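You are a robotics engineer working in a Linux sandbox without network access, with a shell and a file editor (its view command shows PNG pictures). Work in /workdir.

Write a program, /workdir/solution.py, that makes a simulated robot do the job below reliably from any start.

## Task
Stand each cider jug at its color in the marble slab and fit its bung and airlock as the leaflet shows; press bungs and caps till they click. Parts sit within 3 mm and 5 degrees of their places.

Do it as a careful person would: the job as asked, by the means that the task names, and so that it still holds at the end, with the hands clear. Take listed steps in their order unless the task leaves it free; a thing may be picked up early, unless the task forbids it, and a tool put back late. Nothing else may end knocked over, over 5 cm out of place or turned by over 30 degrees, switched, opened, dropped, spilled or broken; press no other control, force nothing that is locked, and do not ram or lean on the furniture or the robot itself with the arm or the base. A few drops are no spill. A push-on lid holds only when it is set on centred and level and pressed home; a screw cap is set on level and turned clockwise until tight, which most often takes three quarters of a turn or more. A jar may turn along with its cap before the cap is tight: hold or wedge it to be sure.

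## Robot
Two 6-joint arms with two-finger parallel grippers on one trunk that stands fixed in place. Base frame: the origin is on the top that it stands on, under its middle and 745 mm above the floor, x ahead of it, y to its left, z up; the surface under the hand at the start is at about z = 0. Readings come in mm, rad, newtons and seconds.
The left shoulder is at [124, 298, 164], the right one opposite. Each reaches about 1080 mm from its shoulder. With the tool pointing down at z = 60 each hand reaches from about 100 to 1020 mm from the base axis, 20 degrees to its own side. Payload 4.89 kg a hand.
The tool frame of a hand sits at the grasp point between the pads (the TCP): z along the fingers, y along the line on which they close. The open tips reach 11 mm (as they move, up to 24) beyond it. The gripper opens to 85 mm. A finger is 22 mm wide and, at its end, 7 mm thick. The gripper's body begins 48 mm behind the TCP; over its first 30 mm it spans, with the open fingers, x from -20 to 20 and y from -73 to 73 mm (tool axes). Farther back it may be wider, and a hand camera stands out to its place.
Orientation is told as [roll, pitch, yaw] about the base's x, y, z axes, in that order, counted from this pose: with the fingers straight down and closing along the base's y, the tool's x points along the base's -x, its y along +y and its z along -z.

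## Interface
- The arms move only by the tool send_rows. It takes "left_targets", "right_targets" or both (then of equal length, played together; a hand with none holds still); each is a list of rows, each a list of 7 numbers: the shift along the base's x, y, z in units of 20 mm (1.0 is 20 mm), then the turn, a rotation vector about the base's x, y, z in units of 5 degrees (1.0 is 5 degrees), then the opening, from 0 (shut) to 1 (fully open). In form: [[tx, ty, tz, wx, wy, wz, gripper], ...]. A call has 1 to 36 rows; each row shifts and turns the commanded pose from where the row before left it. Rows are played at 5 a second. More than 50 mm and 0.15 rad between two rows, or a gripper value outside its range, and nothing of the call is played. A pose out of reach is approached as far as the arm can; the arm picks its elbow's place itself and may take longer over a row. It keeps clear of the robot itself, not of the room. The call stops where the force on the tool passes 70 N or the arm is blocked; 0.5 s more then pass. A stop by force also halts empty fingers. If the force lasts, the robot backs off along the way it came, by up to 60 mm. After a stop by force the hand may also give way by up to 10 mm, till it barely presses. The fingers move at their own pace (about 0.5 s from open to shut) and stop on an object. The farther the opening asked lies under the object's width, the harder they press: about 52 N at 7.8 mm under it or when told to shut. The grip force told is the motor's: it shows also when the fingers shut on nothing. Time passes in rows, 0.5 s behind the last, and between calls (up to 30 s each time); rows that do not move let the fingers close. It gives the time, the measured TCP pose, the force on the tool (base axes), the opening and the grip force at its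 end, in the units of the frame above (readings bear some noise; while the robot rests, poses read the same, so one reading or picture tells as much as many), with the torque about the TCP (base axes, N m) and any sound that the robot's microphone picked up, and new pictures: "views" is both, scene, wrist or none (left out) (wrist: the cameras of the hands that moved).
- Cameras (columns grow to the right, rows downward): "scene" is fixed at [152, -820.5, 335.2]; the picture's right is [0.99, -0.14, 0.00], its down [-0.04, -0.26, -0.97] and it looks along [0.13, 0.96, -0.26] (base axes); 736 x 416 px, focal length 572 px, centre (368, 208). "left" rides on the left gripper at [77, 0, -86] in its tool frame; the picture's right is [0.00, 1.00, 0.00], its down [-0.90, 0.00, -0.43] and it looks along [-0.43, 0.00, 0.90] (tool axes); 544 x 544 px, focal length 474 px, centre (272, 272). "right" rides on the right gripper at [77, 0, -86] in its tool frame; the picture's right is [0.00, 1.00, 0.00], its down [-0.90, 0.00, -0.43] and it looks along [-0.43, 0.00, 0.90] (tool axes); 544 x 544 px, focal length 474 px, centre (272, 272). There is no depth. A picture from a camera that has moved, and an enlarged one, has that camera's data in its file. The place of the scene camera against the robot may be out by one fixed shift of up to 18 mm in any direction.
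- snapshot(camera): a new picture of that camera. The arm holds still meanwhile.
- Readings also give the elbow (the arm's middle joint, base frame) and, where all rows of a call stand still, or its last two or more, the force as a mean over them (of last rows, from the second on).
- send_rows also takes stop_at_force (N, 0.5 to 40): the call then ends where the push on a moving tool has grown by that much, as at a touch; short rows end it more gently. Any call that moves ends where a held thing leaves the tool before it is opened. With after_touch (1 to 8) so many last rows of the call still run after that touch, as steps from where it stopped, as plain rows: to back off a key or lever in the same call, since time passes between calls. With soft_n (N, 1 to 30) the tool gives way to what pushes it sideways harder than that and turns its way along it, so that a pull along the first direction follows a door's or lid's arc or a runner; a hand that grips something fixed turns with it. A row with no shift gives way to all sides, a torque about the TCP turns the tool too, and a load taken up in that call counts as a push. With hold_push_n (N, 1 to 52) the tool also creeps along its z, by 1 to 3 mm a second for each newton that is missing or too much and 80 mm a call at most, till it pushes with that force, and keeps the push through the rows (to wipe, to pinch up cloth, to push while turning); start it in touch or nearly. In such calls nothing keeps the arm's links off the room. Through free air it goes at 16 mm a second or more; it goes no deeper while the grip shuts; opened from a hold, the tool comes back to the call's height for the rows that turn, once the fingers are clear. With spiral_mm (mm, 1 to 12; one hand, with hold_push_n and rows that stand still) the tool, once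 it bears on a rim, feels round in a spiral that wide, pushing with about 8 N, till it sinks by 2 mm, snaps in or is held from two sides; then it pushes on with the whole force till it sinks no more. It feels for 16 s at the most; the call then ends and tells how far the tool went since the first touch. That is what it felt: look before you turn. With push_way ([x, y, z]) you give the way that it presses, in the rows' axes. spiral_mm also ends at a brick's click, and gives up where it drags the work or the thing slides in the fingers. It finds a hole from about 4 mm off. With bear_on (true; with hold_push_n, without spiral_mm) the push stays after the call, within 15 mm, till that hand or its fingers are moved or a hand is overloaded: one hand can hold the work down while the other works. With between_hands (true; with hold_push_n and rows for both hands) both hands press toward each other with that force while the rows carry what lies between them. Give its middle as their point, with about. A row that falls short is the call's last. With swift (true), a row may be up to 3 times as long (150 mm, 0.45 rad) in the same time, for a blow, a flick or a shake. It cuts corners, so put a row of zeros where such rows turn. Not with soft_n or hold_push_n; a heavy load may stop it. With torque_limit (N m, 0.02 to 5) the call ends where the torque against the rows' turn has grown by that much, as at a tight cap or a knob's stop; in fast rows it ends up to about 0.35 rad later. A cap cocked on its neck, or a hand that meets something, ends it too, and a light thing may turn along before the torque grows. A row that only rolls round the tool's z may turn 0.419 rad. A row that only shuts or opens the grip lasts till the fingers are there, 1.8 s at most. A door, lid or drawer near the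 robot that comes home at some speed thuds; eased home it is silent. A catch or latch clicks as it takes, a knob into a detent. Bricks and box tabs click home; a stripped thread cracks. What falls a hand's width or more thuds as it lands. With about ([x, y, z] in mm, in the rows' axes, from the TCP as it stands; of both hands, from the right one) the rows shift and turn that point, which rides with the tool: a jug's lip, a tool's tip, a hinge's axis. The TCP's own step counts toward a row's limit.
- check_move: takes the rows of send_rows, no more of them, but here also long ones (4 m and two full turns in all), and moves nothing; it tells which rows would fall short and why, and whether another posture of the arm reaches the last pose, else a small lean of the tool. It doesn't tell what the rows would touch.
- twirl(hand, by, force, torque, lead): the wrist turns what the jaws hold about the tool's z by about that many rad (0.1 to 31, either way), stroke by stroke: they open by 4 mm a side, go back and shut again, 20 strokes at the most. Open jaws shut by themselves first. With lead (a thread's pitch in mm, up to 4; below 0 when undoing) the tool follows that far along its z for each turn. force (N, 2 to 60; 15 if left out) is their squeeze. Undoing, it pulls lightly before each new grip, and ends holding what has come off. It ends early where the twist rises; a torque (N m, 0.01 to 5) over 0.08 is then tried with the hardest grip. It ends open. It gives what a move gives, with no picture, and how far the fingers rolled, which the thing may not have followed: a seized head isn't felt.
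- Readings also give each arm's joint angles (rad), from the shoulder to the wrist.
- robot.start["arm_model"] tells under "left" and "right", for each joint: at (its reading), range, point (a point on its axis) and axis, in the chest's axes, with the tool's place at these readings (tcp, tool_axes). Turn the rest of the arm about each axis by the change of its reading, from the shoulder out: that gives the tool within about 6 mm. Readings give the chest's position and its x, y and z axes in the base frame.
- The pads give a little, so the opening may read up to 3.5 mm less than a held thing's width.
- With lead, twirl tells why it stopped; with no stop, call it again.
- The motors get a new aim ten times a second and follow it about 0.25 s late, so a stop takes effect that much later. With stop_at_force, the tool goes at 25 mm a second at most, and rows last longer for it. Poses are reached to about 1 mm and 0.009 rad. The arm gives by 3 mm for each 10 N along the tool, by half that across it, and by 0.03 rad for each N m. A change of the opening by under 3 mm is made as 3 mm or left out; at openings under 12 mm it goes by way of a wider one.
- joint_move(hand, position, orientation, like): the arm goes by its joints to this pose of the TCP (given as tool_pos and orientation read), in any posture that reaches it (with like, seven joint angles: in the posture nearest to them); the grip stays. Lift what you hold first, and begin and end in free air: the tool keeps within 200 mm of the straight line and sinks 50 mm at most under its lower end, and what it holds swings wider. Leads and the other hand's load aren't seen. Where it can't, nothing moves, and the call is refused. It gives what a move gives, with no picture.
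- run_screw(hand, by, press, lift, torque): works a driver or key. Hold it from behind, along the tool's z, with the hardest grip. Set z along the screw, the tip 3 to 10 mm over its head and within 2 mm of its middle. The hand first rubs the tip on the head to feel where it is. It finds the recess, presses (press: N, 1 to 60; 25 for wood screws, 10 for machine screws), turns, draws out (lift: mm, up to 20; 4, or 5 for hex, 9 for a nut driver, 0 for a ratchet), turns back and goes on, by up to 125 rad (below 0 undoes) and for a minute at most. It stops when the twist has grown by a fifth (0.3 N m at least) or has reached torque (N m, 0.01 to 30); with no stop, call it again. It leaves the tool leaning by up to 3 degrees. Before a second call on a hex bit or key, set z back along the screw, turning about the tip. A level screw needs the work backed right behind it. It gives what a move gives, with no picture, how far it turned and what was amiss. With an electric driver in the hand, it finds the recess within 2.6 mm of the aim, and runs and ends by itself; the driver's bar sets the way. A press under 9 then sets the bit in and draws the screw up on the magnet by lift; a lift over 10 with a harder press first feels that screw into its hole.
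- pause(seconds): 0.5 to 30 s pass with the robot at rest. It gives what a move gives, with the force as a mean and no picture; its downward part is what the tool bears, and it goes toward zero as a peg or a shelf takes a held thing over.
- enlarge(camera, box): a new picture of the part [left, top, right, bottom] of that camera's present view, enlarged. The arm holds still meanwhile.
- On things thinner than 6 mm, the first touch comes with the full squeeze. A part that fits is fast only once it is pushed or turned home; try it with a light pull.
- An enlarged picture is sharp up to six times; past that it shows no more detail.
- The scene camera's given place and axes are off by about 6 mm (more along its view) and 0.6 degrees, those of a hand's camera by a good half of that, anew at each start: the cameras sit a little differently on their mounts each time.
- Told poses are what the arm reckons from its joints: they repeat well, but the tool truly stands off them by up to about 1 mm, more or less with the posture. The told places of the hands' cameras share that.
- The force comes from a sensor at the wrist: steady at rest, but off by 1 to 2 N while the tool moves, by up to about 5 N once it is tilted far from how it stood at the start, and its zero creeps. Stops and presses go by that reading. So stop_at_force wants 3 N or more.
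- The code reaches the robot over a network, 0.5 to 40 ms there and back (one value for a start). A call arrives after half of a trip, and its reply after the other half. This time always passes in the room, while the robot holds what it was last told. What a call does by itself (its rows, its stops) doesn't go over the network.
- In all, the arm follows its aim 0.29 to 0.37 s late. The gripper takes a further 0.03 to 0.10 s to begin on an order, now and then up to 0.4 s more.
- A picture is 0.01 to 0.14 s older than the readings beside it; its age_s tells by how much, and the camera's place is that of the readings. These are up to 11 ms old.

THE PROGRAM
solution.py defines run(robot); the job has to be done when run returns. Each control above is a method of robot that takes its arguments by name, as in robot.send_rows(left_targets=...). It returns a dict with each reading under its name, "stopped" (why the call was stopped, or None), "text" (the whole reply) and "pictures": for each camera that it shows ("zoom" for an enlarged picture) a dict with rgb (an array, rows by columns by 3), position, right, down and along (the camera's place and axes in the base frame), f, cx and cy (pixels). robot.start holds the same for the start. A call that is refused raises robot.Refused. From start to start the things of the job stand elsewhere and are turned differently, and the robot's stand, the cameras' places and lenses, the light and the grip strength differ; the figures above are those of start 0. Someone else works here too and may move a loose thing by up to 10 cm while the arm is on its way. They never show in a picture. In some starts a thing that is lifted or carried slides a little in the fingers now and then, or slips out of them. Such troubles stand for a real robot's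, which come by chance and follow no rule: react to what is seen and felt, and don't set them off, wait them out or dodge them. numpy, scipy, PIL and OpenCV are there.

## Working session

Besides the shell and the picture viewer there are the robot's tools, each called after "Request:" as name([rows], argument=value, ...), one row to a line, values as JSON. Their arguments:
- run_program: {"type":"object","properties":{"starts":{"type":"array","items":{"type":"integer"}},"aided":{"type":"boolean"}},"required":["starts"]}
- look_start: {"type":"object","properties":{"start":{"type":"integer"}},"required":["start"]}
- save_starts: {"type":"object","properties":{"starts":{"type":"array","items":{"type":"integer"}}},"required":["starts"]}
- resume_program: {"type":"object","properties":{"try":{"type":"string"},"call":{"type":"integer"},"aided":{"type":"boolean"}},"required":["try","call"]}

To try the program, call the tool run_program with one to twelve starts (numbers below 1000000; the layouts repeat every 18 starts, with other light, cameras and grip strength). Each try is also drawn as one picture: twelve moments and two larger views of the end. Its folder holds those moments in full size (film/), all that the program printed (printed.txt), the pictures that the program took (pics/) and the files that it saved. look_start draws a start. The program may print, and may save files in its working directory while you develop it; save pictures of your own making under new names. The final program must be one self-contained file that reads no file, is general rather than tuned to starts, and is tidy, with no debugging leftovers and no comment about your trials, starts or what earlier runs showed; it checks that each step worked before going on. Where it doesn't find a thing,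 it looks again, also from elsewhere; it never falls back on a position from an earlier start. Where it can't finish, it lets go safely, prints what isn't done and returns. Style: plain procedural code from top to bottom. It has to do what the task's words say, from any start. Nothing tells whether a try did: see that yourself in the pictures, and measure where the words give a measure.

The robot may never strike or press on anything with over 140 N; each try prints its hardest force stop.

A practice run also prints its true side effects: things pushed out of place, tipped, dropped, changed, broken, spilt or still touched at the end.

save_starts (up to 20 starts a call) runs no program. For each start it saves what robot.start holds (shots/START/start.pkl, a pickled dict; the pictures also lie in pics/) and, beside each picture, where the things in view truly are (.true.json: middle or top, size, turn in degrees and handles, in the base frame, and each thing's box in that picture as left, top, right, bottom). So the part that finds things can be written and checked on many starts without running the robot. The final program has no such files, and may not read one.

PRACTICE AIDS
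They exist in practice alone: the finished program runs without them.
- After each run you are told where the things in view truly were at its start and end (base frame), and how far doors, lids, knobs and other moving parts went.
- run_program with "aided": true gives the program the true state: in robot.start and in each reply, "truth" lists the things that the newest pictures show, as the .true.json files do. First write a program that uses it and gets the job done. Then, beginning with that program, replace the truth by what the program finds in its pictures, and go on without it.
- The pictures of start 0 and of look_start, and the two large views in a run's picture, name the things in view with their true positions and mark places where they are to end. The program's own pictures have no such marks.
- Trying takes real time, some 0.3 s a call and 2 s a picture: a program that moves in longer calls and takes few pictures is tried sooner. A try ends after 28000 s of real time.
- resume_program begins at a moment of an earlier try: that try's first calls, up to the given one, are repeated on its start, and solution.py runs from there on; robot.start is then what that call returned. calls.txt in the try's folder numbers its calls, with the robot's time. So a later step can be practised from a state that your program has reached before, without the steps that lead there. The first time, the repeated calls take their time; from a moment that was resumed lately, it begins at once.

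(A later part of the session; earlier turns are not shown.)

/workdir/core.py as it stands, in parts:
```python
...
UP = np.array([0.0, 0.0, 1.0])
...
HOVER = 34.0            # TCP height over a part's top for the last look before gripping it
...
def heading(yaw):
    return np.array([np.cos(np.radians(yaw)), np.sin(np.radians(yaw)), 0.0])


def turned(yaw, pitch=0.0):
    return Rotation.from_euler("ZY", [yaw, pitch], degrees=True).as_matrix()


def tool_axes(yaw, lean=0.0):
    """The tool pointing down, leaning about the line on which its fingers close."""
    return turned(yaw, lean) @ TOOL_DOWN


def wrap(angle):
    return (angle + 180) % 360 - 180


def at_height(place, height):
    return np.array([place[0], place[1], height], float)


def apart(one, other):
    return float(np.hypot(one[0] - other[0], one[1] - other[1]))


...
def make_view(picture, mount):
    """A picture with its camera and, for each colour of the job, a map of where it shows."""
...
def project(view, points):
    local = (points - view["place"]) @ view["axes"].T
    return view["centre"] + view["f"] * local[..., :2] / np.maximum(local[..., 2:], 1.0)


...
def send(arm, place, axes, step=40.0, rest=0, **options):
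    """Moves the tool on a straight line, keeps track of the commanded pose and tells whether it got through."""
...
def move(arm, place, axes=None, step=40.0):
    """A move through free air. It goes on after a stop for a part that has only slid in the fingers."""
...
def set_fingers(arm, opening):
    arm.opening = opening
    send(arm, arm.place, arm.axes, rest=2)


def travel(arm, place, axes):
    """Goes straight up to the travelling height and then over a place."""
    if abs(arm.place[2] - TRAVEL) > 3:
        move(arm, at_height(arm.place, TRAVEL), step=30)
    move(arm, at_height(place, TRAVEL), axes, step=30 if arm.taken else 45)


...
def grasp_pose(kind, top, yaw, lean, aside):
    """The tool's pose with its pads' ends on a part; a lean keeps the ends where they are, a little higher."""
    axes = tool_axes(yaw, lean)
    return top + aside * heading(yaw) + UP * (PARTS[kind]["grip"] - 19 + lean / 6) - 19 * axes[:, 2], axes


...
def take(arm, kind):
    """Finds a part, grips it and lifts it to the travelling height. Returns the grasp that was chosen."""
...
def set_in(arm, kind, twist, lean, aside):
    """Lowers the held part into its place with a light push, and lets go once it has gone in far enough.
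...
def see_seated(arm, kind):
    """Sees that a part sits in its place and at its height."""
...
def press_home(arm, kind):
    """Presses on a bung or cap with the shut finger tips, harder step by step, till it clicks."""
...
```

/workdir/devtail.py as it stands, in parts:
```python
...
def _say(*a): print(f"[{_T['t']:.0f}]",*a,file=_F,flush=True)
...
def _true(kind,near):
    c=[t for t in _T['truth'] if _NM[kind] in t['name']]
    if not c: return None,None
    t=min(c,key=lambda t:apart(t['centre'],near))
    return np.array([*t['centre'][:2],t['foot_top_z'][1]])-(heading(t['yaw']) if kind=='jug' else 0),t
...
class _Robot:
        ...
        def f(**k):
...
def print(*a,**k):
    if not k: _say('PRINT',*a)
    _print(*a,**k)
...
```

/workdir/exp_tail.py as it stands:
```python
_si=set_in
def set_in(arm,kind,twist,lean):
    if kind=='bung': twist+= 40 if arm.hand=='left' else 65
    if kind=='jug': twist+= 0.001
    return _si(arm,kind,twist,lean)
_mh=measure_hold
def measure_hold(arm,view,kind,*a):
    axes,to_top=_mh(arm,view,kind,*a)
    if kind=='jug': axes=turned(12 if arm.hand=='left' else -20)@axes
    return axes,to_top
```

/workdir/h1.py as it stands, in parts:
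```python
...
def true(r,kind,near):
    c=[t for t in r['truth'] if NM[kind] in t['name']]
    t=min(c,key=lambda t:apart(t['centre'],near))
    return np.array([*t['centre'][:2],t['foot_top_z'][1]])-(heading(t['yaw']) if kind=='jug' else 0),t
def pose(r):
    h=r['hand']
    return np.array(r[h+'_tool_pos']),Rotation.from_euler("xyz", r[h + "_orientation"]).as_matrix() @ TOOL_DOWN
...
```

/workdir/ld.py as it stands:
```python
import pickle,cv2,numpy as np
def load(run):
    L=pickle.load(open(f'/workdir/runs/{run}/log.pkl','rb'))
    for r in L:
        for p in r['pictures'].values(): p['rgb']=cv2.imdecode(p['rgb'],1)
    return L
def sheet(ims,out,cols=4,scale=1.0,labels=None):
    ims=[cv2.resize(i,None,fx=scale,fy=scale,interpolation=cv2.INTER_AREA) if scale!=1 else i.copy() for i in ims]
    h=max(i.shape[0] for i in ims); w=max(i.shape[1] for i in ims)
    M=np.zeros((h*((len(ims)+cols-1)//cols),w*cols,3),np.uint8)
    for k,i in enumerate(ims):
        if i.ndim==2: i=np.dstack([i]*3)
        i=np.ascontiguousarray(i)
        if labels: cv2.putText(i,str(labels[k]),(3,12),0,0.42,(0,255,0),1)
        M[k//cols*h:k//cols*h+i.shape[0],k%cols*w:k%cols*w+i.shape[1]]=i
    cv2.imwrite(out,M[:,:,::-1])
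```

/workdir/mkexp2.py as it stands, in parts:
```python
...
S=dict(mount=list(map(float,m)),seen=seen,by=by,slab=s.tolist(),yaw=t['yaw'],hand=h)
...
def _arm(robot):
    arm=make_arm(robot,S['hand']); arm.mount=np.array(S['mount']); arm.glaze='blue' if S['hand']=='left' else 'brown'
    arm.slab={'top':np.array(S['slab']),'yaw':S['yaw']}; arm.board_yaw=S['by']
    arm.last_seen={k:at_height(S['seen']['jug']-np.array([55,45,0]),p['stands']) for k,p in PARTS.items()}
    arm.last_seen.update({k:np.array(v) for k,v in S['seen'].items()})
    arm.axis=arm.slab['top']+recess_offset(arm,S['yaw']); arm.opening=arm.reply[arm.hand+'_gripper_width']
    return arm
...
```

```bash
cd /workdir && for s in 107 110; do awk '/===== left float/,/===== right float/' runs/056_start$s/out.txt | cut -c1-170; done; cat fl.py; cat h1.py
```

```text
[358] ===== left float call 291
[360] #55 seek float [371.5, 350.2, 49.0] sup 0.94 err [1.5, 0.2, -0.0] tyaw -90.0 tilt 0 
[360] grasp [45, 0, 0] facing -89.7
[367] #56 close [-0.2, -0.0, 0.0] sup 0.85 err [1.3, 0.2, 0.0] tyaw -90.0 tilt 0
[378] #57 seek chamber in the slab [290.5, 77.4, 208.1] sup 0.97 err [0.5, -0.6, -0.9] tyaw -71.0 tilt 0 
[380] #58 hold: slide [0.2, 0.7, 1.4] turn [0.0, 0.0, 0.0] sup 0.61 w 22.0 err [0.8, -0.1, 0.1] tyaw -75.0 tilt 1
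[380]   base [0.4, -0.1, 0.1] s 0.71
[384]   guard 6 through off [-0.2, -0.4, 0.1] F [-1.2, 0.0, 0.1]
[388] #59 seek float in the slab [291.3, 76.9, 200.0] sup 0.80 err [1.3, -0.1, -1.0] tyaw -77.0 tilt 0 
[388] #59 close [0.0, 0.0, 0.0] sup 0.80 err [1.3, -0.1, -1.0] tyaw -77.0 tilt 0
[390] #60 seek float in the slab [291.3, 76.8, 200.0] sup 0.81 err [1.3, -0.2, -1.0] tyaw -77.0 tilt 0 
[390]   float off [0.2, -0.2] true [0.0, -1.0]
[392] ===== right float call 325
[335] ===== left float call 268
[338] #53 seek float [363.7, 283.4, 49.0] sup 1.00 err [-0.3, -0.6, 0.0] tyaw -89.0 tilt 0 
[338] grasp [45, 0, 0] facing -88.5
[344] #54 close [-0.5, 0.2, 0.0] sup 0.86 err [-0.8, -0.4, 0.0] tyaw -89.0 tilt 0
[356] #55 seek chamber in the slab [280.4, 8.9, 208.0] sup 0.79 err [0.4, -1.1, -1.0] tyaw -80.0 tilt 1 
[358] #56 hold: slide [0.4, -1.0, -0.8] turn [0.0, 0.0, 0.0] sup 0.85 w 21.9 err [-0.7, -0.2, -0.8] tyaw -80.0 tilt 0
[358]   base [0.0, -0.2, 0.0] s 0.57
[362]   guard 6 through off [0.4, 0.3, 0.2] F [0.2, 0.5, 1.1]
[367] #57 seek float in the slab [282.5, 7.7, 200.0] sup 0.81 err [0.5, -1.3, -1.0] tyaw -87.0 tilt 1 
[367] #57 close [-0.0, -0.0, 0.0] sup 0.81 err [0.4, -1.3, -1.0] tyaw -87.0 tilt 1
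[368] #58 seek float in the slab [282.4, 7.8, 200.0] sup 0.83 err [0.4, -1.2, -1.0] tyaw -87.0 tilt 1 
[368]   float off [1.5, -0.6] true [2.0, -1.0]
[371] ===== right float call 302
# float offset from its chamber: after the drop, at the last sighting
import glob,pickle,sys,numpy as np
from core import apart
A=[]
for d in sorted(sum([glob.glob('runs/'+a) for a in sys.argv[1:]],[])):
    L=pickle.load(open(d+'/log.pkl','rb'))
    for h in ('left','right'):
        o=[]; ref=None
        for r in L:
            if r['hand']==h and r['tag']=='float check_fitted': ref=ref if ref is not None else np.array(r[h+'_tool_pos'])
            if ref is None: continue
            F=[t for t in r['truth'] if 'float' in t['name'] and t['centre'][2]>170 and apart(t['centre'],ref)<60]; C=[t for t in r['truth'] if 'chamber' in t['name'] and apart(t['centre'],ref)<60]
            if F and C:
                e=tuple(int(x) for x in np.subtract(F[0]['centre'],C[0]['centre'])[:2])
                if not o or o[-1][1]!=e: o.append((r['tag'][:14],e))
        if o: print(d[5:],h,o)
import sys,time
from ld import *
import core
from core import *
NM={'jug':'stoneware','bung':'bung','chamber':'chamber','float':'float','cap':'airlock cap','slab':'slab'}
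def true(r,kind,near):
    c=[t for t in r['truth'] if NM[kind] in t['name']]
    t=min(c,key=lambda t:apart(t['centre'],near))
    return np.array([*t['centre'][:2],t['foot_top_z'][1]])-(heading(t['yaw']) if kind=='jug' else 0),t
def pose(r):
    h=r['hand']
    return np.array(r[h+'_tool_pos']),Rotation.from_euler("xyz", r[h + "_orientation"]).as_matrix() @ TOOL_DOWN
def draw(view,fit,z=2,half=130,c=None):
    im=cv2.resize(view['picture']['rgb'],None,fx=z,fy=z,interpolation=cv2.INTER_CUBIC)
    im=(255*(im/255.)**0.7).astype(np.uint8)
    for e,g in zip(fit['edges'],fit['good']):
        cv2.circle(im,tuple(int(round(v)) for v in (e+0.5)*z-0.5),1,(0,255,0) if g>0.5 else (255,0,255),-1)
    c=((fit['edges'].max(0)+fit['edges'].min(0))/2*z).astype(int)
    im=cv2.copyMakeBorder(im,half*z,half*z,half*z,half*z,0)
    return im[c[1]:c[1]+2*half*z,c[0]:c[0]+2*half*z]
if __name__=='__main__':
  L=load(sys.argv[1]); ims=[];lab=[]
  for i,r in enumerate(L):
    if 'measure_hold' not in r['tag']: continue
    kind=r['tag'].split()[0]
    view=make_view(r['pictures'][r['hand']],r['mount'])
    p,ax=pose(r); yaw=np.degrees(np.arctan2(-ax[0,1],ax[1,1])); lean=np.degrees(np.arcsin(ax[2,0]))
    exp=p-grasp_pose(kind,np.zeros(3),yaw,lean)[0]
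    tr,t=true(r,kind,exp)
    out=[]
    for dz in (-6,-3,0,3,6):
        f=fit_part(view,kind,exp+dz*UP,yaw,(3,1,2,0.01),8)
        out.append(f)
    f=max(out,key=lambda f:f['support'])
    print(i,kind,'true slide',((tr-exp)@turned(yaw)).round(1),'err',((f['top']-tr)@turned(yaw)).round(1),[round(o['support'],2) for o in out])
    ims.append(draw(view,f,2 if kind!='jug' else 1,100 if kind!='jug' else 200)); lab.append(i)
  sheet(ims,'/tmp/s.png',4,1.0,lab)
```

```bash
cd /workdir && cat > fy.py <<'EOF'
# float spin: in hand, by the drop, at the end
import glob,pickle,sys,numpy as np
from h1 import *
A=[]
for d in sorted(sum([glob.glob('runs/'+a) for a in sys.argv[1:]],[])):
    try: L=pickle.load(open(d+'/log.pkl','rb'))
    except Exception: continue
    for h in ('left','right'):
        R=[r for r in L if r['hand']==h]
        tk=[r for r in R if r['tag']=='float take']; ho=[r for r in R if r['tag']=='float measure_hold']; ck=[r for r in R if r['tag']=='float check_fitted']
        if not(tk and ho and ck): continue
        try:
            def rel(r):
                p,ax=pose(r); yaw=np.degrees(np.arctan2(-ax[0,1],ax[1,1])); b,t=true(r,'float',p); return wrap(t['yaw']-yaw+45+45)%90-45,((b-p)@turned(yaw)).round(1),t
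            a,_,_=rel(tk[-1]); b,s,t=rel(ho[-1]); p=pose(ho[-1])[0]
            e=true(ck[0],'float',p); c=true(ck[0],'chamber',e[0]); sl=true(ck[0],'slab',p)[1]
            z=true([r for r in R if any('float' in t['name'] and apart(t['centre'],p)<20 for t in r['truth'])][-1],'float',p)
        except Exception as x: print(d,h,x); continue
        A.append((b-a,e[1]['yaw']-t['yaw'],z[1]['yaw']-e[1]['yaw'],z[1]['yaw']-sl['yaw'],apart(e[0],c[0])))
        if max(np.abs(A[-1][:4]))>=3.5: print(d[5:],h,'slide %.0f drop %.0f later %.0f end %.0f off %.1f'%A[-1],s,'tilt',t['tilt'])
A=np.array(A); print(len(A)); 
for i,n in enumerate(('slide','drop','later','end','off')): print(n,np.bincount(np.abs(A[:,i]).round().astype(int)))
EOF
python3 fy.py '038*' '048*' '049*' '056*'
```

```text
038_start54 right slide -2 drop -2 later 0 end -4 off 1.0 [-1.3 -0.2 -2.2] tilt 1
038_start59 left slide -0 drop -1 later 0 end -4 off 0.0 [ 1.1 -0.3 -2.7] tilt 0
038_start61 left slide -0 drop -8 later 0 end -8 off 2.2 [ 0.5  0.6 -3. ] tilt 0
038_start61 right slide -4 drop -5 later 0 end -9 off 1.4 [ 0.   0.8 -2.6] tilt 0
038_start63 right slide -0 drop 2 later 0 end 5 off 0.0 [-0.3 -0.4 -3.1] tilt 0
048_start64 left slide -0 drop -4 later 0 end -4 off 1.0 [ 1.5 -0.2 -3. ] tilt 0
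048_start69 right slide -2 drop -2 later 0 end -4 off 1.4 [ 0.1 -0.1 -1.2] tilt 0
048_start70 right slide 3 drop 1 later 0 end 4 off 0.0 [-0.4  0.  -1.1] tilt 0
049_start78 left slide -0 drop 9 later 0 end 8 off 2.2 [-1.6 -0.2 -2.4] tilt 0
056_start107 left slide -3 drop -2 later 0 end -6 off 1.0 [-0.6  0.5 -1.4] tilt 1
056_start110 left slide 1 drop -7 later 0 end -7 off 2.2 [ 0.8 -0.4 -2.7] tilt 0
74
slide [52 15  4  2  1]
drop [30 31  6  2  1  1  0  1  1  1]
later [68  6]
end [24 29  8  2  5  1  1  1  2  1]
off [27 39  6  2]
```

```bash
cd /workdir && ls runs | tr '\n' ' ' | fold -w 200; echo; ls runs/056_start110; grep -n '"float"' core_022.py | head
```

```text
002_start1 003_start0 004_start0 005_start0 006_start0 007_start0 008_start0 009_start0 010_start0 011_start0 012_start1 012_start2 012_start3 012_start4 012_start5 012_start6 013_start5 014_start9 01
5_start4 015_start7 015_start9 016_start1 017_start10 017_start11 017_start12 017_start3 017_start4 017_start8 018_start10 019_start10 020_start10 021_start10 022_start11 022_start13 022_start14 022_s
tart15 022_start16 022_start17 022_start3 022_start4 023_start14 024_start16 025_start11 026_start18 026_start19 026_start20 026_start23 026_start24 026_start25 026_start27 026_start28 026_start30 026
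_start34 027_start24 028_start24 029_start24 030_start24 031_start24 032_start21 032_start22 032_start26 032_start29 032_start31 032_start32 032_start33 032_start35 032_start42 032_start47 033_start36
 033_start40 034_start36 035_start37 035_start38 035_start39 035_start41 035_start43 035_start44 035_start45 035_start46 035_start48 035_start49 035_start50 035_start51 036_start37 036_start39 036_sta
rt41 036_start49 037_start37 038_start52 038_start53 038_start54 038_start55 038_start56 038_start57 038_start58 038_start59 038_start60 038_start61 038_start62 038_start63 043_start56 044_start58 045
_start58 046_start58 047_start62 048_start64 048_start65 048_start66 048_start67 048_start68 048_start69 048_start70 048_start71 049_start72 049_start73 049_start74 049_start75 049_start76 049_start77
 049_start78 049_start79 049_start80 049_start81 050_start82 050_start83 050_start84 050_start85 050_start86 050_start87 050_start88 050_start89 050_start90 050_start91 051_start100 051_start101 051_s
tart102 051_start103 051_start92 051_start93 051_start94 051_start95 051_start96 051_start97 051_start98 051_start99 052_start81 053_start64 054_start64 055_start79 056_start104 056_start105 056_start
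106 056_start107 056_start108 056_start109 056_start110 056_start111 
calls.txt
film
film.png
log.pkl
out.txt
pics
printed.txt
solution.py
35:    "float": dict(stands=49, seat=200, grip=11.7, width=22, squeeze=5, base="chamber", entry=24, proud=8.0),
47:    "float": dict(hull=[(0, 9.5), (-2.5, 11), (-37, 11)], rings=[], tones=[(0, 0, 1), (-0.7, 0, 1)]),
282:            "float": [(0, 0, 9, "white", 1), (0, 15, 19, "white", -0.7)],
490:    if kind == "float":
491:        return at_height(arm.axis, PARTS["chamber"]["seat"] + 1.5 + SHUT_TIPS - PARTS["float"]["grip"])
608:        place = at_height(seat - to_top, place[2]) if kind == "float" else seat - to_top
611:        send(arm, place - (0 if kind == "float" else 4) * UP, axes, step=3, stop_at_force=9 if kind == "bung" else 6)
```

```bash
cd /workdir && python3 fy.py '02[2-9]*' '03[0-7]*'
```

```text
022_start13 left slide 4 drop 0 later 0 end 16 off 0.0 [ -1.3  -0.3 -11.5] tilt 0
026_start27 right slide 2 drop 2 later 0 end 5 off 1.0 [-0.1  0.3 -1.2] tilt 1
035_start37 right slide 0 drop -7 later 0 end -7 off 1.0 [ 0.  -0.1 -0.7] tilt 0
66
slide [45 17  1  2  1]
drop [38 21  6  0  0  0  0  1]
later [66]
end [30 24  4  5  0  1  0  1  0  0  0  0  0  0  0  0  1]
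off [16 46  3  1]
```

```bash
cd /workdir && cat ld.py; python3 - <<'EOF'
from h1 import *
L=load('056_start110')
ims=[]
for i in (54,55,56,57):
    r=L[i]; view=make_view(r['pictures'][r['hand']],r['mount']); p,_=pose(r)
    k='float' if i==54 else 'chamber'
    top,_t=true(r,k,p)
    c=project(view,top-[0,0,12]).astype(int); im=r['pictures'][r['hand']]['rgb']
    im=cv2.copyMakeBorder(im,120,120,120,120,0)[c[1]:c[1]+240,c[0]:c[0]+240]
    ims.append(cv2.resize(im,None,fx=2,fy=2,interpolation=cv2.INTER_CUBIC))
sheet(ims,'/tmp/s.png',4,1.0,[54,55,56,57])
EOF
```

```text
import pickle,cv2,numpy as np
def load(run):
    L=pickle.load(open(f'/workdir/runs/{run}/log.pkl','rb'))
    for r in L:
        for p in r['pictures'].values(): p['rgb']=cv2.imdecode(p['rgb'],1)
    return L
def sheet(ims,out,cols=4,scale=1.0,labels=None):
    ims=[cv2.resize(i,None,fx=scale,fy=scale,interpolation=cv2.INTER_AREA) if scale!=1 else i.copy() for i in ims]
    h=max(i.shape[0] for i in ims); w=max(i.shape[1] for i in ims)
    M=np.zeros((h*((len(ims)+cols-1)//cols),w*cols,3),np.uint8)
    for k,i in enumerate(ims):
        if i.ndim==2: i=np.dstack([i]*3)
        i=np.ascontiguousarray(i)
        if labels: cv2.putText(i,str(labels[k]),(3,12),0,0.42,(0,255,0),1)
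        M[k//cols*h:k//cols*h+i.shape[0],k%cols*w:k%cols*w+i.shape[1]]=i
    cv2.imwrite(out,M[:,:,::-1])
```

View /tmp/s.png

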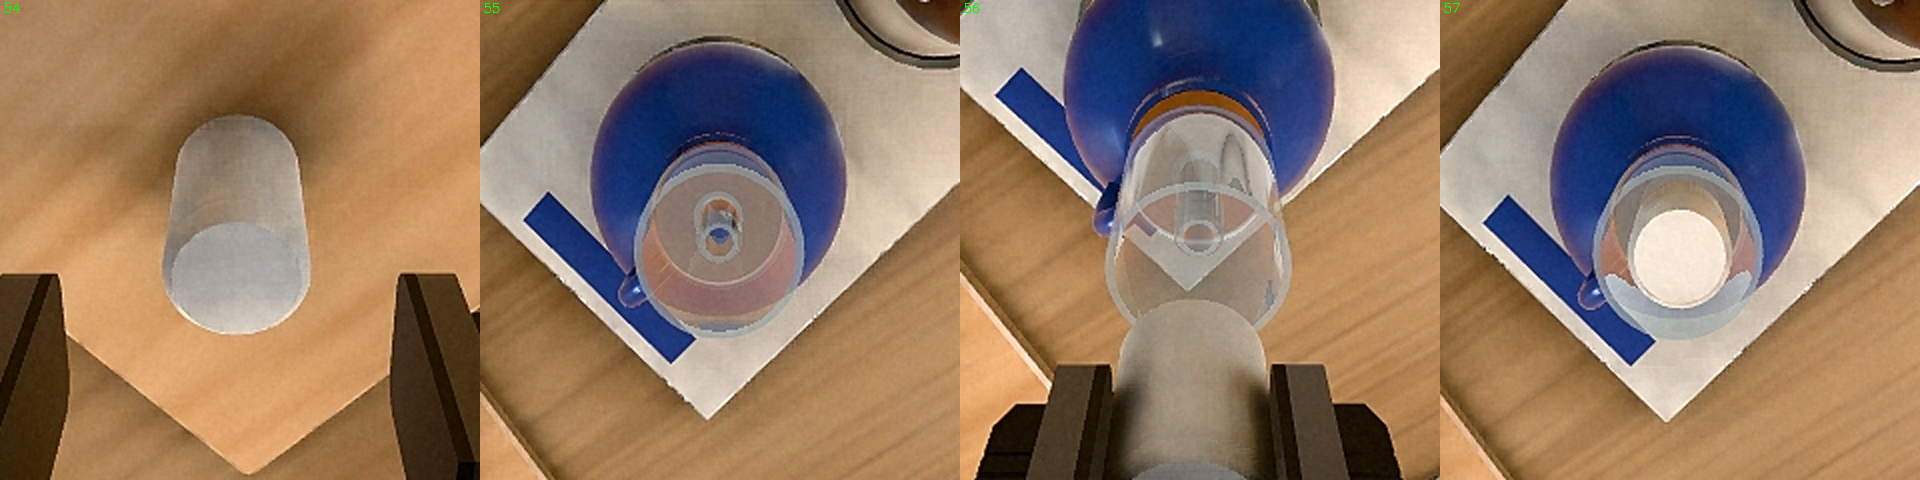

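```bash
cd /workdir && cat > x6.py <<'EOF'
def _run(robot):
    arm=_arm(robot); h=arm.hand; _T['kind']='float'; arm.opening=44
    top=np.array(S['seen']['float']); travel(arm,top,tool_axes(S['by']+45))
    move(arm,at_height(top,130)); move(arm,at_height(top,top[2]+HOVER))
    def st():
        arm.robot.snapshot(camera=h); _LOG.clear(); p,t=_true('float',arm.place); return p,t
    p,t=st(); home=p.copy()
    for n in range(24):
        for name,rise,opening in (('wide30',30.5,44),('guided30',30.5,23),('wide20',20,44)):
            if t is None or t['tilt']>10: _say('RES fell',t); return
            yaw=S['by']+45+((t['yaw']-S['by']+11.25)%22.5-11.25)
            place,axes=grasp_pose('float',p,yaw,0,0)
            move(arm,at_height(place,arm.place[2]),axes); move(arm,place); set_fingers(arm,16)
            move(arm,arm.place+10*UP)
            move(arm,at_height(home,place[2]+rise),tool_axes(S['by']+45)); send(arm,arm.place,arm.axes,rest=2)
            p0,t0=st()
            set_fingers(arm,opening)
            if opening<40: set_fingers(arm,44)
            p,t=st()
            if t: _say('RES',name,int(wrap(t['yaw']-t0['yaw'])),round(apart(p,p0),1),t0['tilt'],t['tilt'])
EOF
python3 mkexp2.py 056_start110 left x6.py >/dev/null; sed -n 266,270p runs/056_start110/calls.txt | cut -c1-150
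```

```text
266 331.2 s send_rows
267 331.3 s snapshot
268 335.1 s send_rows
269 335.1 s check_move
270 336.7 s send_rows
```

Request:
resume_program(try="056_start110", call=268, aided=true)

```text
start 110: the program ran to its end; ended at 764 s after 433 calls; force stops 0; side effects: none; picture: runs/057_start110/film.png
truly, at the start (base frame, mm): marble jug slab middle [270.0, 65.0, 9.0], turned -80.0 degrees; brown stoneware jug middle [375.0, -194.0, 83.0], turned -57.0 degrees; airlock chamber middle [276.0, -166.0, 55.0], turned -92.0 degrees; airlock float middle [370.0, -298.0, 31.0], turned -92.0 degrees; blue stoneware jug middle [362.0, 389.0, 83.0], turned -54.0 degrees; airlock chamber middle [261.0, 410.0, 55.0], turned -89.0 degrees; airlock float middle [364.0, 284.0, 31.0], turned -89.0 degrees; rubber bung middle [273.0, -229.0, 46.0], turned -92.0 degrees; rubber bung middle [263.0, 347.0, 46.0], turned -89.0 degrees; airlock cap middle [269.0, 274.0, 18.0], turned -89.0 degrees; airlock leaflet middle [608.0, -68.0, 133.0], turned -89.0 degrees; brown jug board middle [328.0, -236.0, 24.0], turned -92.0 degrees; blue jug board middle [318.0, 343.0, 24.0], turned -89.0 degrees
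truly, at the end (base frame, mm): marble jug slab middle [270.0, 65.0, 9.0], turned -80.0 degrees; brown stoneware jug middle [261.0, 120.0, 77.0], turned -80.0 degrees; airlock chamber middle [260.0, 121.0, 167.0], turned -80.0 degrees; airlock float middle [371.0, -298.0, 31.0], turned -92.0 degrees; blue stoneware jug middle [280.0, 9.0, 77.0], turned -79.0 degrees; airlock chamber middle [280.0, 10.0, 167.0], turned -80.0 degrees; airlock float middle [331.0, 271.0, 23.0], turned -66.0 degrees; rubber bung middle [261.0, 120.0, 146.0], turned -80.0 degrees; airlock cap middle [275.0, -302.0, 18.0], turned -92.0 degrees; rubber bung middle [280.0, 10.0, 146.0], turned -80.0 degrees; airlock cap middle [269.0, 274.0, 18.0], turned -89.0 degrees; blue jug board middle [318.0, 343.0, 24.0], turned -89.0 degrees; small green t-shirt middle [317.0, -526.0, 32.0], its own corners (two of the hem, then the upper outer ends) [[241.0, -531.0, 2.0], [311.0, -523.0, 1.0], [370.0, -620.0, 1.0], [264.0, -456.0, 1.0]], the middle of its top edge [409.0, -552.0, 2.0], 20% lying open; airlock leaflet middle [608.0, -68.0, 133.0], turned -89.0 degrees; brown jug board middle [328.0, -236.0, 24.0], turned -92.0 degrees
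```

```bash
cd /workdir && for n in wide30 guided30 wide20; do echo $n; grep "RES $n" runs/057*/out.txt | awk '{printf "(%s %s t%s) ",$4,$5,$6}'; echo; done; grep -v "RES [wg]" runs/057*/out.txt | tail -5 | cut -c1-250
```

```text
wide30
(0 0.0 t0) (1 0.0 t0) (1 0.0 t0) (0 0.0 t0) (0 0.0 t0) (0 0.0 t0) (0 0.0 t0) (0 0.0 t0) (0 0.0 t0) (0 0.0 t0) (-1 0.0 t0) (-1 0.0 t0) (-1 0.0 t0) (1 0.0 t0) (0 0.0 t0) (23 35.5 t0) 
guided30
(1 0.0 t0) (-1 0.0 t0) (-1 0.0 t0) (0 0.0 t0) (0 0.0 t0) (1 0.0 t0) (1 0.0 t0) (1 0.0 t0) (0 0.0 t0) (0 0.0 t0) (0 0.0 t0) (0 0.0 t0) (1 0.0 t0) (-1 1.0 t0) (-1 1.4 t0) 
wide20
(0 0.0 t0) (0 1.0 t0) (1 1.0 t0) (0 1.0 t0) (0 0.0 t1) (-1 1.4 t0) (-1 0.0 t0) (0 0.0 t0) (0 0.0 t0) (1 0.0 t0) (1 0.0 t0) (1 1.0 t0) (-1 0.0 t0) (0 1.0 t0) (1 0.0 t0) 
[595]    !! ['stopped in row 1 (left hand): the held thing left the tool; the commanded pose is now the measured o']
[764] RES fell {'name': 'airlock float', 'centre': [331.0, 271.0, 23.0], 'size': [22.0, 22.0, 37.0], 'yaw': -66.0, 'tilt': 90, 'foot_top_z': [9.0, 36.0]}
```

```bash
cd /workdir && cat > x7.py <<'EOF'
def _run(robot):
    arm=_arm(robot); h=arm.hand; _T['kind']='float'; arm.opening=44
    top=np.array(S['seen']['float']); travel(arm,top,tool_axes(S['by']+45))
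    move(arm,at_height(top,130)); move(arm,at_height(top,top[2]+HOVER))
    def st():
        arm.robot.snapshot(camera=h); _LOG.clear(); p,t=_true('float',arm.place); return p,t
    p,t=st(); home=p.copy(); rng=np.random.default_rng(1)
    for n in range(14):
        for name,rise,opening,tilt in (('wideA',30.5,44,1),('guidedA',30.5,23,1),('wideB',30.5,44,2),('guidedB',30.5,23,2)):
            if t is None or t['tilt']>10: _say('RES fell',t); return
            yaw=S['by']+45+((t['yaw']-S['by']+11.25)%22.5-11.25)
            place,axes=grasp_pose('float',p,yaw,0,0)
            move(arm,at_height(place,arm.place[2]),axes); move(arm,place); set_fingers(arm,16)
            move(arm,arm.place+10*UP)
            way=rng.uniform(0,360)
            move(arm,at_height(home,place[2]+rise),Rotation.from_rotvec(np.radians(tilt)*heading(way)).as_matrix()@tool_axes(S['by']+45)); send(arm,arm.place,arm.axes,rest=2)
            p0,t0=st()
            set_fingers(arm,opening)
            if opening<40: set_fingers(arm,44)
            p,t=st()
            if t: _say('RES',name,int(wrap(t['yaw']-t0['yaw'])),round(apart(p,p0),1),t0['tilt'],t['tilt'])
EOF
python3 mkexp2.py 056_start110 left x7.py >/dev/null
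```

```text
(no output)
```

Request:
resume_program(try="056_start110", call=268, aided=true)

```text
start 110: the program ran to its end; ended at 367 s after 32 calls; force stops 0; side effects: none; picture: runs/058_start110/film.png
truly, at the start (base frame, mm): marble jug slab middle [270.0, 65.0, 9.0], turned -80.0 degrees; brown stoneware jug middle [375.0, -194.0, 83.0], turned -57.0 degrees; airlock chamber middle [276.0, -166.0, 55.0], turned -92.0 degrees; airlock float middle [370.0, -298.0, 31.0], turned -92.0 degrees; blue stoneware jug middle [362.0, 389.0, 83.0], turned -54.0 degrees; airlock chamber middle [261.0, 410.0, 55.0], turned -89.0 degrees; airlock float middle [364.0, 284.0, 31.0], turned -89.0 degrees; rubber bung middle [273.0, -229.0, 46.0], turned -92.0 degrees; rubber bung middle [263.0, 347.0, 46.0], turned -89.0 degrees; airlock cap middle [269.0, 274.0, 18.0], turned -89.0 degrees; airlock leaflet middle [608.0, -68.0, 133.0], turned -89.0 degrees; brown jug board middle [328.0, -236.0, 24.0], turned -92.0 degrees; blue jug board middle [318.0, 343.0, 24.0], turned -89.0 degrees
truly, at the end (base frame, mm): marble jug slab middle [270.0, 65.0, 9.0], turned -80.0 degrees; brown stoneware jug middle [261.0, 120.0, 77.0], turned -80.0 degrees; airlock chamber middle [260.0, 121.0, 167.0], turned -80.0 degrees; airlock float middle [371.0, -298.0, 31.0], turned -92.0 degrees; blue stoneware jug middle [280.0, 9.0, 77.0], turned -79.0 degrees; airlock chamber middle [280.0, 10.0, 167.0], turned -80.0 degrees; airlock float middle [337.0, 296.0, 23.0], turned -112.0 degrees; rubber bung middle [261.0, 120.0, 146.0], turned -80.0 degrees; airlock cap middle [275.0, -302.0, 18.0], turned -92.0 degrees; rubber bung middle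 [280.0, 10.0, 146.0], turned -80.0 degrees; airlock cap middle [269.0, 274.0, 18.0], turned -89.0 degrees; blue jug board middle [318.0, 343.0, 24.0], turned -89.0 degrees; small green t-shirt middle [317.0, -526.0, 32.0], its own corners (two of the hem, then the upper outer ends) [[241.0, -531.0, 2.0], [311.0, -523.0, 1.0], [370.0, -620.0, 1.0], [264.0, -456.0, 1.0]], the middle of its top edge [409.0, -552.0, 2.0], 20% lying open; airlock leaflet middle [608.0, -68.0, 133.0], turned -89.0 degrees; brown jug board middle [328.0, -236.0, 24.0], turned -92.0 degrees
```

```bash
cd /workdir && for n in wideA guidedA wideB guidedB; do echo $n; grep "RES $n" runs/058*/out.txt | awk '{printf "(%s %s t%s) ",$4,$5,$6}'; echo; done; grep -v "RES [wg]" runs/058*/out.txt | tail -5 | cut -c1-250
```

```text
wideA
(0 0.0 t1) 
guidedA
(1 0.0 t1) 
wideB
(-23 28.2 t2) 
guidedB

[367] RES fell {'name': 'airlock float', 'centre': [337.0, 296.0, 23.0], 'size': [22.0, 22.0, 37.0], 'yaw': -112.0, 'tilt': 89, 'foot_top_z': [8.0, 37.0]}
```

```bash
cd /workdir && cat > fy2.py <<'EOF'
import glob,pickle,sys,numpy as np
from h1 import *
A=[]
for d in sorted(sum([glob.glob('runs/'+a) for a in sys.argv[1:]],[])):
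    try: L=pickle.load(open(d+'/log.pkl','rb'))
    except Exception: continue
    for h in ('left','right'):
        R=[r for r in L if r['hand']==h]
        tk=[r for r in R if r['tag']=='float take']; ho=[r for r in R if r['tag']=='float measure_hold']; ck=[r for r in R if r['tag']=='float check_fitted']
        if not(tk and ho and ck): continue
        try:
            p,ax=pose(ho[-1]); b,t=true(ho[-1],'float',p); _,ax0=pose(tk[-1])
            e=true(ck[0],'float',p); c=true(ho[-1],'chamber',e[0]); g=true(ho[-1],'bung',e[0]); j=true(ho[-1],'jug',e[0])
        except Exception as x: continue
        if apart(g[0],p)>20 or apart(c[0],p)>20: continue
        lean=np.degrees(np.arcsin(ax[2,0])); lean0=np.degrees(np.arcsin(ax0[2,0])); roll=np.degrees(np.arcsin(ax[2,1]))
        A.append((abs(e[1]['yaw']-t['yaw']),apart(e[0],c[0]),t['tilt'],c[1]['tilt'],g[1]['tilt'],j[1]['tilt'],lean-lean0,roll,abs(lean),ho[-1][h+'_finger_force'],h=='left'))
A=np.array(A); np.set_printoptions(precision=2,suppress=True,linewidth=150)
print(len(A),'spin off ftilt ctilt btilt jtilt dlean roll lean grip left'); print(A[A[:,0]>=3]); 
for m in (A[:,0]==0,A[:,0]==1,A[:,0]==2,A[:,0]>=3): print(m.sum(),np.abs(A[m]).mean(0))
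print(np.histogram2d(A[:,3],A[:,4],[[-.5,.5,1.5,2.5]]*2)[0])
EOF
python3 fy2.py '026*' '032*' '035*' '038*' '048*' '049*' '056*'
```

```text
116 spin off ftilt ctilt btilt jtilt dlean roll lean grip left
[[ 7.    1.    0.    0.    0.    0.   -0.06  0.4   0.17 42.8   0.  ]
 [ 8.    2.24  0.    0.    0.    0.    0.11  0.34  0.11 21.9   1.  ]
 [ 5.    1.41  0.    0.    0.    0.    0.    0.11  0.11 22.5   0.  ]
 [ 4.    1.    0.    0.    0.    0.   -0.11 -0.23  0.29 33.9   1.  ]
 [ 9.    2.83  0.    0.    0.    0.    0.11 -0.23  0.   25.    1.  ]
 [ 3.    2.83  0.    0.    0.    0.   -0.11 -0.11  0.11 36.7   1.  ]
 [ 7.    2.24  0.    1.    1.    0.    0.    0.17  0.   26.6   1.  ]
 [ 3.    1.    0.    0.    0.    0.    0.11 -0.4   0.23 31.1   1.  ]]
54 [ 0.    0.82  0.15  0.    0.    0.    0.1   0.21  0.2  36.23  0.54]
45 [ 1.    0.69  0.11  0.02  0.02  0.    0.12  0.19  0.22 34.15  0.4 ]
9 [ 2.    1.27  0.33  0.    0.    0.    0.17  0.19  0.16 35.61  0.44]
8 [ 5.75  1.82  0.    0.12  0.12  0.    0.08  0.25  0.13 30.06  0.75]
[[114.   0.   0.]
 [  0.   2.   0.]
 [  0.   0.   0.]]
```

```bash
cd /workdir && cat > fy3.py <<'EOF'
import glob,pickle,sys,re,numpy as np
from h1 import *
for d in sorted(sum([glob.glob('runs/'+a) for a in sys.argv[1:]],[])):
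    try: L=pickle.load(open(d+'/log.pkl','rb'))
    except Exception: continue
    T=open(d+'/out.txt').read()
    sl=[max(abs(float(x)) for x in m.split(',')) for m in re.findall(r'slide \[(.*?)\]',T)]
    o=[];f=[]
    for h in ('left','right'):
        R=[r for r in L if r['hand']==h]
        ho=[r for r in R if r['tag']=='float measure_hold']; ck=[r for r in R if r['tag']=='float check_fitted']
        try:
            p,ax=pose(ho[-1]); b,t=true(ho[-1],'float',p); e=true(ck[0],'float',p); o.append(int(e[1]['yaw']-t['yaw'])); f.append(int(ho[-1][h+'_finger_force']))
        except Exception: pass
    if o: print(d[10:],'S' if sum(s>2.5 for s in sl) else '-',o,f,end=' | ')
EOF
python3 fy3.py '026*' '032*' '035*' '038*' '048*' '049*' '056*' | fold -w 220
```

```text
tart18 S [0, 0] [44, 43] | tart19 - [0, 0] [38, 37] | tart20 S [-1, -1] [31, 31] | tart23 S [2, 0] [40, 40] | tart24 S [0, 0] [28, 28] | tart25 S [0, -1] [49, 49] | tart27 S [0, 2] [31, 31] | tart28 - [0, 0] [41, 40] | t
art30 - [0, 0] [37, 36] | tart34 S [-1, 0] [34, 33] | tart37 S [-7] [42] | tart38 - [-2, 0] [61, 62] | tart39 - [1, -1] [46, 44] | tart41 - [-1, -1] [36, 36] | tart43 S [0, 0] [21, 21] | tart44 - [0, 1] [43, 42] | tart45
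 S [0, 0] [43, 43] | tart46 - [0, 0] [46, 51] | tart48 - [0, 1] [32, 32] | tart49 - [-1] [39] | tart50 - [-1, -1] [28, 28] | tart51 S [0, -1] [39, 39] | tart52 - [1, -1] [24, 23] | tart53 - [-1, 0] [47, 47] | tart54 S [-
1, -2] [29, 29] | tart55 - [0, 0] [38, 38] | tart56 - [2, -1] [28, 28] | tart57 - [0, 0] [30, 30] | tart58 - [0, 0] [29, 29] | tart59 - [-1] [33] | tart60 S [0, -1] [39, 39] | tart61 S [-8, -5] [21, 22] | tart62 S [1, 0]
 [31, 31] | tart63 - [-1, 2] [24, 24] | tart64 S [-4, 0] [33, 34] | tart65 S [1, 0] [35, 35] | tart66 S [0, 0] [30, 30] | tart67 - [0, -1] [23, 23] | tart68 S [1, 0] [36, 35] | tart69 S [0, -2] [29, 28] | tart70 - [-1, 1
] [30, 30] | tart71 S [0, 0] [37, 38] | tart72 - [-1] [45] | tart73 - [0, -1] [34, 34] | tart74 S [0, -1] [52, 53] | tart75 - [0, 2] [46, 47] | tart76 - [0, -1] [22, 22] | tart77 S [-1, 0] [33, 33] | tart78 - [9, -1] [25
, 25] | tart79 S [0, 0] [33, 34] | tart80 S [-3, -1] [36, 36] | tart81 - [-1, 0] [21, 21] | tart104 - [0, -1] [39, 39] | tart105 - [0, -1] [33, 33] | tart106 - [-1, 1] [47, 42] | tart107 S [-2, -1] [29, 29] | tart108 - [
1, 0] [25, 25] | tart109 S [0, 1] [30, 30] | tart110 S [-7, -1] [26, 26] | tart111 - [3, -1] [31, 31] | 
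```

```bash
cd /workdir && cat > x8.py <<'EOF'
VARIANTS=(('wide30',30.5,44,0),('guided30',30.5,23,0),('wide21',21.5,44,0),('wideT',30.5,44,1.5),('guidedT',30.5,23,1.5))
def _run(robot):
    arm=_arm(robot); h=arm.hand; _T['kind']='float'; arm.opening=44; Y=S['by']
    top=np.array(S['seen']['float']); travel(arm,top,tool_axes(Y+45))
    move(arm,at_height(top,130)); move(arm,at_height(top,top[2]+HOVER))
    def st():
        arm.robot.snapshot(camera=h); _LOG.clear(); p,t=_true('float',arm.place); return p,t
    p,t=st(); home=at_height(S['seen']['bung'],69); rng=np.random.default_rng(1)
    place,axes=grasp_pose('float',p+2.5*UP,Y+45,0,0); move(arm,place,axes); set_fingers(arm,16); move(arm,arm.place+50*UP); move(arm,at_height(home,arm.place[2]))
    send(arm,at_height(home,69+2.7+2.5+2),arm.axes,step=10); set_fingers(arm,44); p,t=st(); low=69+2.7+2.5
    for n in range(50):
        for name,rise,opening,tilt in VARIANTS:
          try:
            for k in range(4):
                if t['tilt']<8: break
                way=np.degrees(np.arctan2(*(p-home)[1::-1]))+90; way=Y+45+(way-Y-45+90)%180-90
                move(arm,at_height(home,105)); set_fingers(arm,75); move(arm,arm.place,tool_axes(way)); send(arm,at_height(home,low),arm.axes,stop_at_force=8); set_fingers(arm,35);set_fingers(arm,22); set_fingers(arm,44); p,t=st(); _say('recover',t['tilt'])
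            if t['tilt']>=8: return
            yaw=Y+45+((t['yaw']-Y+11.25)%22.5-11.25)
            send(arm,at_height(p,low),tool_axes(yaw)); set_fingers(arm,16)
            way=rng.uniform(0,360)
            send(arm,at_height(home,low+rise),Rotation.from_rotvec(np.radians(tilt)*heading(way)).as_matrix()@tool_axes(Y+45),step=15,rest=12)
            p0,t0=st()
            set_fingers(arm,opening)
            if opening<40: set_fingers(arm,44)
            p,t=st()
            if p0[2]>80: _say('RES',name,int(wrap(t['yaw']-t0['yaw'])),round(apart(p,p0),1),t0['tilt'],t['tilt'])
          except Trouble as e: _say('trouble',e); set_fingers(arm,44); p,t=st()
EOF
python3 mkexp2.py 056_start110 left x8.py >/dev/null
cat > r8.py <<'EOF'
import sys,glob,re,numpy as np,collections
D=collections.defaultdict(list)
for f in glob.glob('runs/%s*/out.txt'%sys.argv[1]):
    for l in open(f):
        w=l.split()
        if len(w)>2 and w[1]=='RES': D[w[2]].append([float(x) for x in w[3:]])
        elif 'recover' in l or 'trouble' in l: print(l.strip()[:60],end='; ')
print()
for k,v in D.items():
    v=np.array(v); print(k,len(v),'spin',np.bincount(np.abs(v[:,0]).clip(0,10).astype(int)),'off',np.bincount(v[:,1].round().clip(0,6).astype(int)))
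EOF
```

```text
(no output)
```

Request:
resume_program(try="056_start110", call=268, aided=true)

```text
start 110: the program ran to its end; ended at 2439 s after 1611 calls; force stops 0; side effects: none; picture: runs/059_start110/film.png
truly, at the start (base frame, mm): marble jug slab middle [270.0, 65.0, 9.0], turned -80.0 degrees; brown stoneware jug middle [375.0, -194.0, 83.0], turned -57.0 degrees; airlock chamber middle [276.0, -166.0, 55.0], turned -92.0 degrees; airlock float middle [370.0, -298.0, 31.0], turned -92.0 degrees; blue stoneware jug middle [362.0, 389.0, 83.0], turned -54.0 degrees; airlock chamber middle [261.0, 410.0, 55.0], turned -89.0 degrees; airlock float middle [364.0, 284.0, 31.0], turned -89.0 degrees; rubber bung middle [273.0, -229.0, 46.0], turned -92.0 degrees; rubber bung middle [263.0, 347.0, 46.0], turned -89.0 degrees; airlock cap middle [269.0, 274.0, 18.0], turned -89.0 degrees; airlock leaflet middle [608.0, -68.0, 133.0], turned -89.0 degrees; brown jug board middle [328.0, -236.0, 24.0], turned -92.0 degrees; blue jug board middle [318.0, 343.0, 24.0], turned -89.0 degrees
truly, at the end (base frame, mm): marble jug slab middle [270.0, 65.0, 9.0], turned -80.0 degrees; brown stoneware jug middle [261.0, 120.0, 77.0], turned -80.0 degrees; airlock chamber middle [260.0, 121.0, 167.0], turned -80.0 degrees; airlock float middle [371.0, -298.0, 31.0], turned -92.0 degrees; blue stoneware jug middle [280.0, 9.0, 77.0], turned -79.0 degrees; airlock float middle [263.0, 347.0, 31.0], turned -89.0 degrees; rubber bung middle [261.0, 120.0, 146.0], turned -80.0 degrees; airlock cap middle [275.0, -302.0, 18.0], turned -92.0 degrees; airlock cap middle [269.0, 274.0, 18.0], turned -89.0 degrees; blue jug board middle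 [318.0, 343.0, 24.0], turned -89.0 degrees; small green t-shirt middle [317.0, -526.0, 32.0], its own corners (two of the hem, then the upper outer ends) [[241.0, -531.0, 2.0], [311.0, -523.0, 1.0], [370.0, -620.0, 1.0], [264.0, -456.0, 1.0]], the middle of its top edge [409.0, -552.0, 2.0], 20% lying open; brown jug board middle [328.0, -236.0, 24.0], turned -92.0 degrees
```

```bash
cd /workdir && python3 r8.py 059
```

```text
(no output)
```

```bash
cd /workdir; grep "=====" runs/056_start110/out.txt | tail -3; cat > x9.py <<'EOF'
def _run(robot):
    arm=_arm(robot); _T['kind']='cap'
    global vent_turn; vent_turn=lambda *a:0.0
    twist,lean,aside=take(arm,'cap')
    set_in(arm,'cap',twist+33,lean,aside)
    _say('clicked',arm.clicked)
    try: press_home(arm,'cap')
    except Trouble as e: _say('trouble',e)
    see_seated(arm,'cap')
EOF
python3 mkexp2.py 056_start110 left x9.py >/dev/null
```

```text
[371] ===== right float call 302
[409] ===== left cap call 336
[461] ===== right cap call 374
```

Request:
resume_program(try="056_start110", call=336, aided=true)

```text
start 110: the program ran to its end; ended at 457 s after 34 calls; force stops 0; side effects: none; picture: runs/060_start110/film.png
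truly, at the start (base frame, mm): marble jug slab middle [270.0, 65.0, 9.0], turned -80.0 degrees; brown stoneware jug middle [375.0, -194.0, 83.0], turned -57.0 degrees; airlock chamber middle [276.0, -166.0, 55.0], turned -92.0 degrees; airlock float middle [370.0, -298.0, 31.0], turned -92.0 degrees; blue stoneware jug middle [362.0, 389.0, 83.0], turned -54.0 degrees; airlock chamber middle [261.0, 410.0, 55.0], turned -89.0 degrees; airlock float middle [364.0, 284.0, 31.0], turned -89.0 degrees; rubber bung middle [273.0, -229.0, 46.0], turned -92.0 degrees; rubber bung middle [263.0, 347.0, 46.0], turned -89.0 degrees; airlock cap middle [269.0, 274.0, 18.0], turned -89.0 degrees; airlock leaflet middle [608.0, -68.0, 133.0], turned -89.0 degrees; brown jug board middle [328.0, -236.0, 24.0], turned -92.0 degrees; blue jug board middle [318.0, 343.0, 24.0], turned -89.0 degrees
truly, at the end (base frame, mm): marble jug slab middle [270.0, 65.0, 9.0], turned -80.0 degrees; brown stoneware jug middle [261.0, 120.0, 77.0], turned -80.0 degrees; airlock chamber middle [260.0, 120.0, 167.0], turned -80.0 degrees; airlock float middle [260.0, 120.0, 182.0], turned -81.0 degrees; blue stoneware jug middle [280.0, 9.0, 77.0], turned -79.0 degrees; airlock chamber middle [280.0, 10.0, 167.0], turned -80.0 degrees; airlock float middle [282.0, 9.0, 182.0], turned -81.0 degrees; rubber bung middle [261.0, 120.0, 146.0], turned -80.0 degrees; airlock cap middle [275.0, -302.0, 18.0], turned -92.0 degrees; rubber bung middle [280.0, 10.0, 146.0], turned -80.0 degrees; airlock cap middle [281.0, 10.0, 205.0], turned -47.0 degrees; small green t-shirt middle [317.0, -526.0, 32.0], its own corners (two of the hem, then the upper outer ends) [[241.0, -531.0, 2.0], [311.0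, -523.0, 1.0], [370.0, -620.0, 1.0], [264.0, -456.0, 1.0]], the middle of its top edge [409.0, -552.0, 2.0], 20% lying open; brown jug board middle [328.0, -236.0, 24.0], turned -92.0 degrees; airlock leaflet middle [608.0, -68.0, 133.0], turned -89.0 degrees
```

```bash
cd /workdir && cut -c1-200 runs/060*/out.txt
```

```text
[411] #0 seek cap [269.1, 273.2, 24.0] sup 1.00 err [0.1, -0.8, 0.0] tyaw -89.0 tilt 0 
[411] grasp [45, 0, 0] facing -89.0
[419] #1 close [-0.8, 0.5, 0.0] sup 0.91 err [-0.7, -0.3, 0.0] tyaw -89.0 tilt 0
[429] #2 seek chamber in the slab [280.5, 8.9, 208.0] sup 0.74 err [0.5, -1.1, -1.0] tyaw -80.0 tilt 1 
[432] #3 hold: slide [-0.8, -0.9, -0.7] turn [0.0, 0.0, 0.0] sup 0.89 w 39.3 err [-1.0, -0.5, -0.7] tyaw -47.0 tilt 0
[432]   base [0.0, -0.1, 0.0] s 0.40
[438]   guard 6 stopped off [-0.3, -0.4, 5.2] F [-0.1, 1.0, 1.6]
[440] clicked False
[450]   guard 5 stopped off [0.6, 0.1, 6.8] F [-0.3, 0.2, 2.1]
[453]    !! ['heard: snap']
[453]   press [6, 12, 16] z 234.8 True
[456] #4 seek cap in the slab [280.4, 8.8, 211.0] sup 0.89 err [-0.6, -1.2, -1.0] tyaw -47.0 tilt 1 
[456] #4 close [0.0, -0.0, 0.0] sup 0.93 err [-0.6, -1.2, -0.9] tyaw -47.0 tilt 1
```

```bash
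cd /workdir && sed -i 's/twist+33/twist+22.5/' x9.py && python3 mkexp2.py 056_start110 left x9.py >/dev/null
```

```text
(no output)
```

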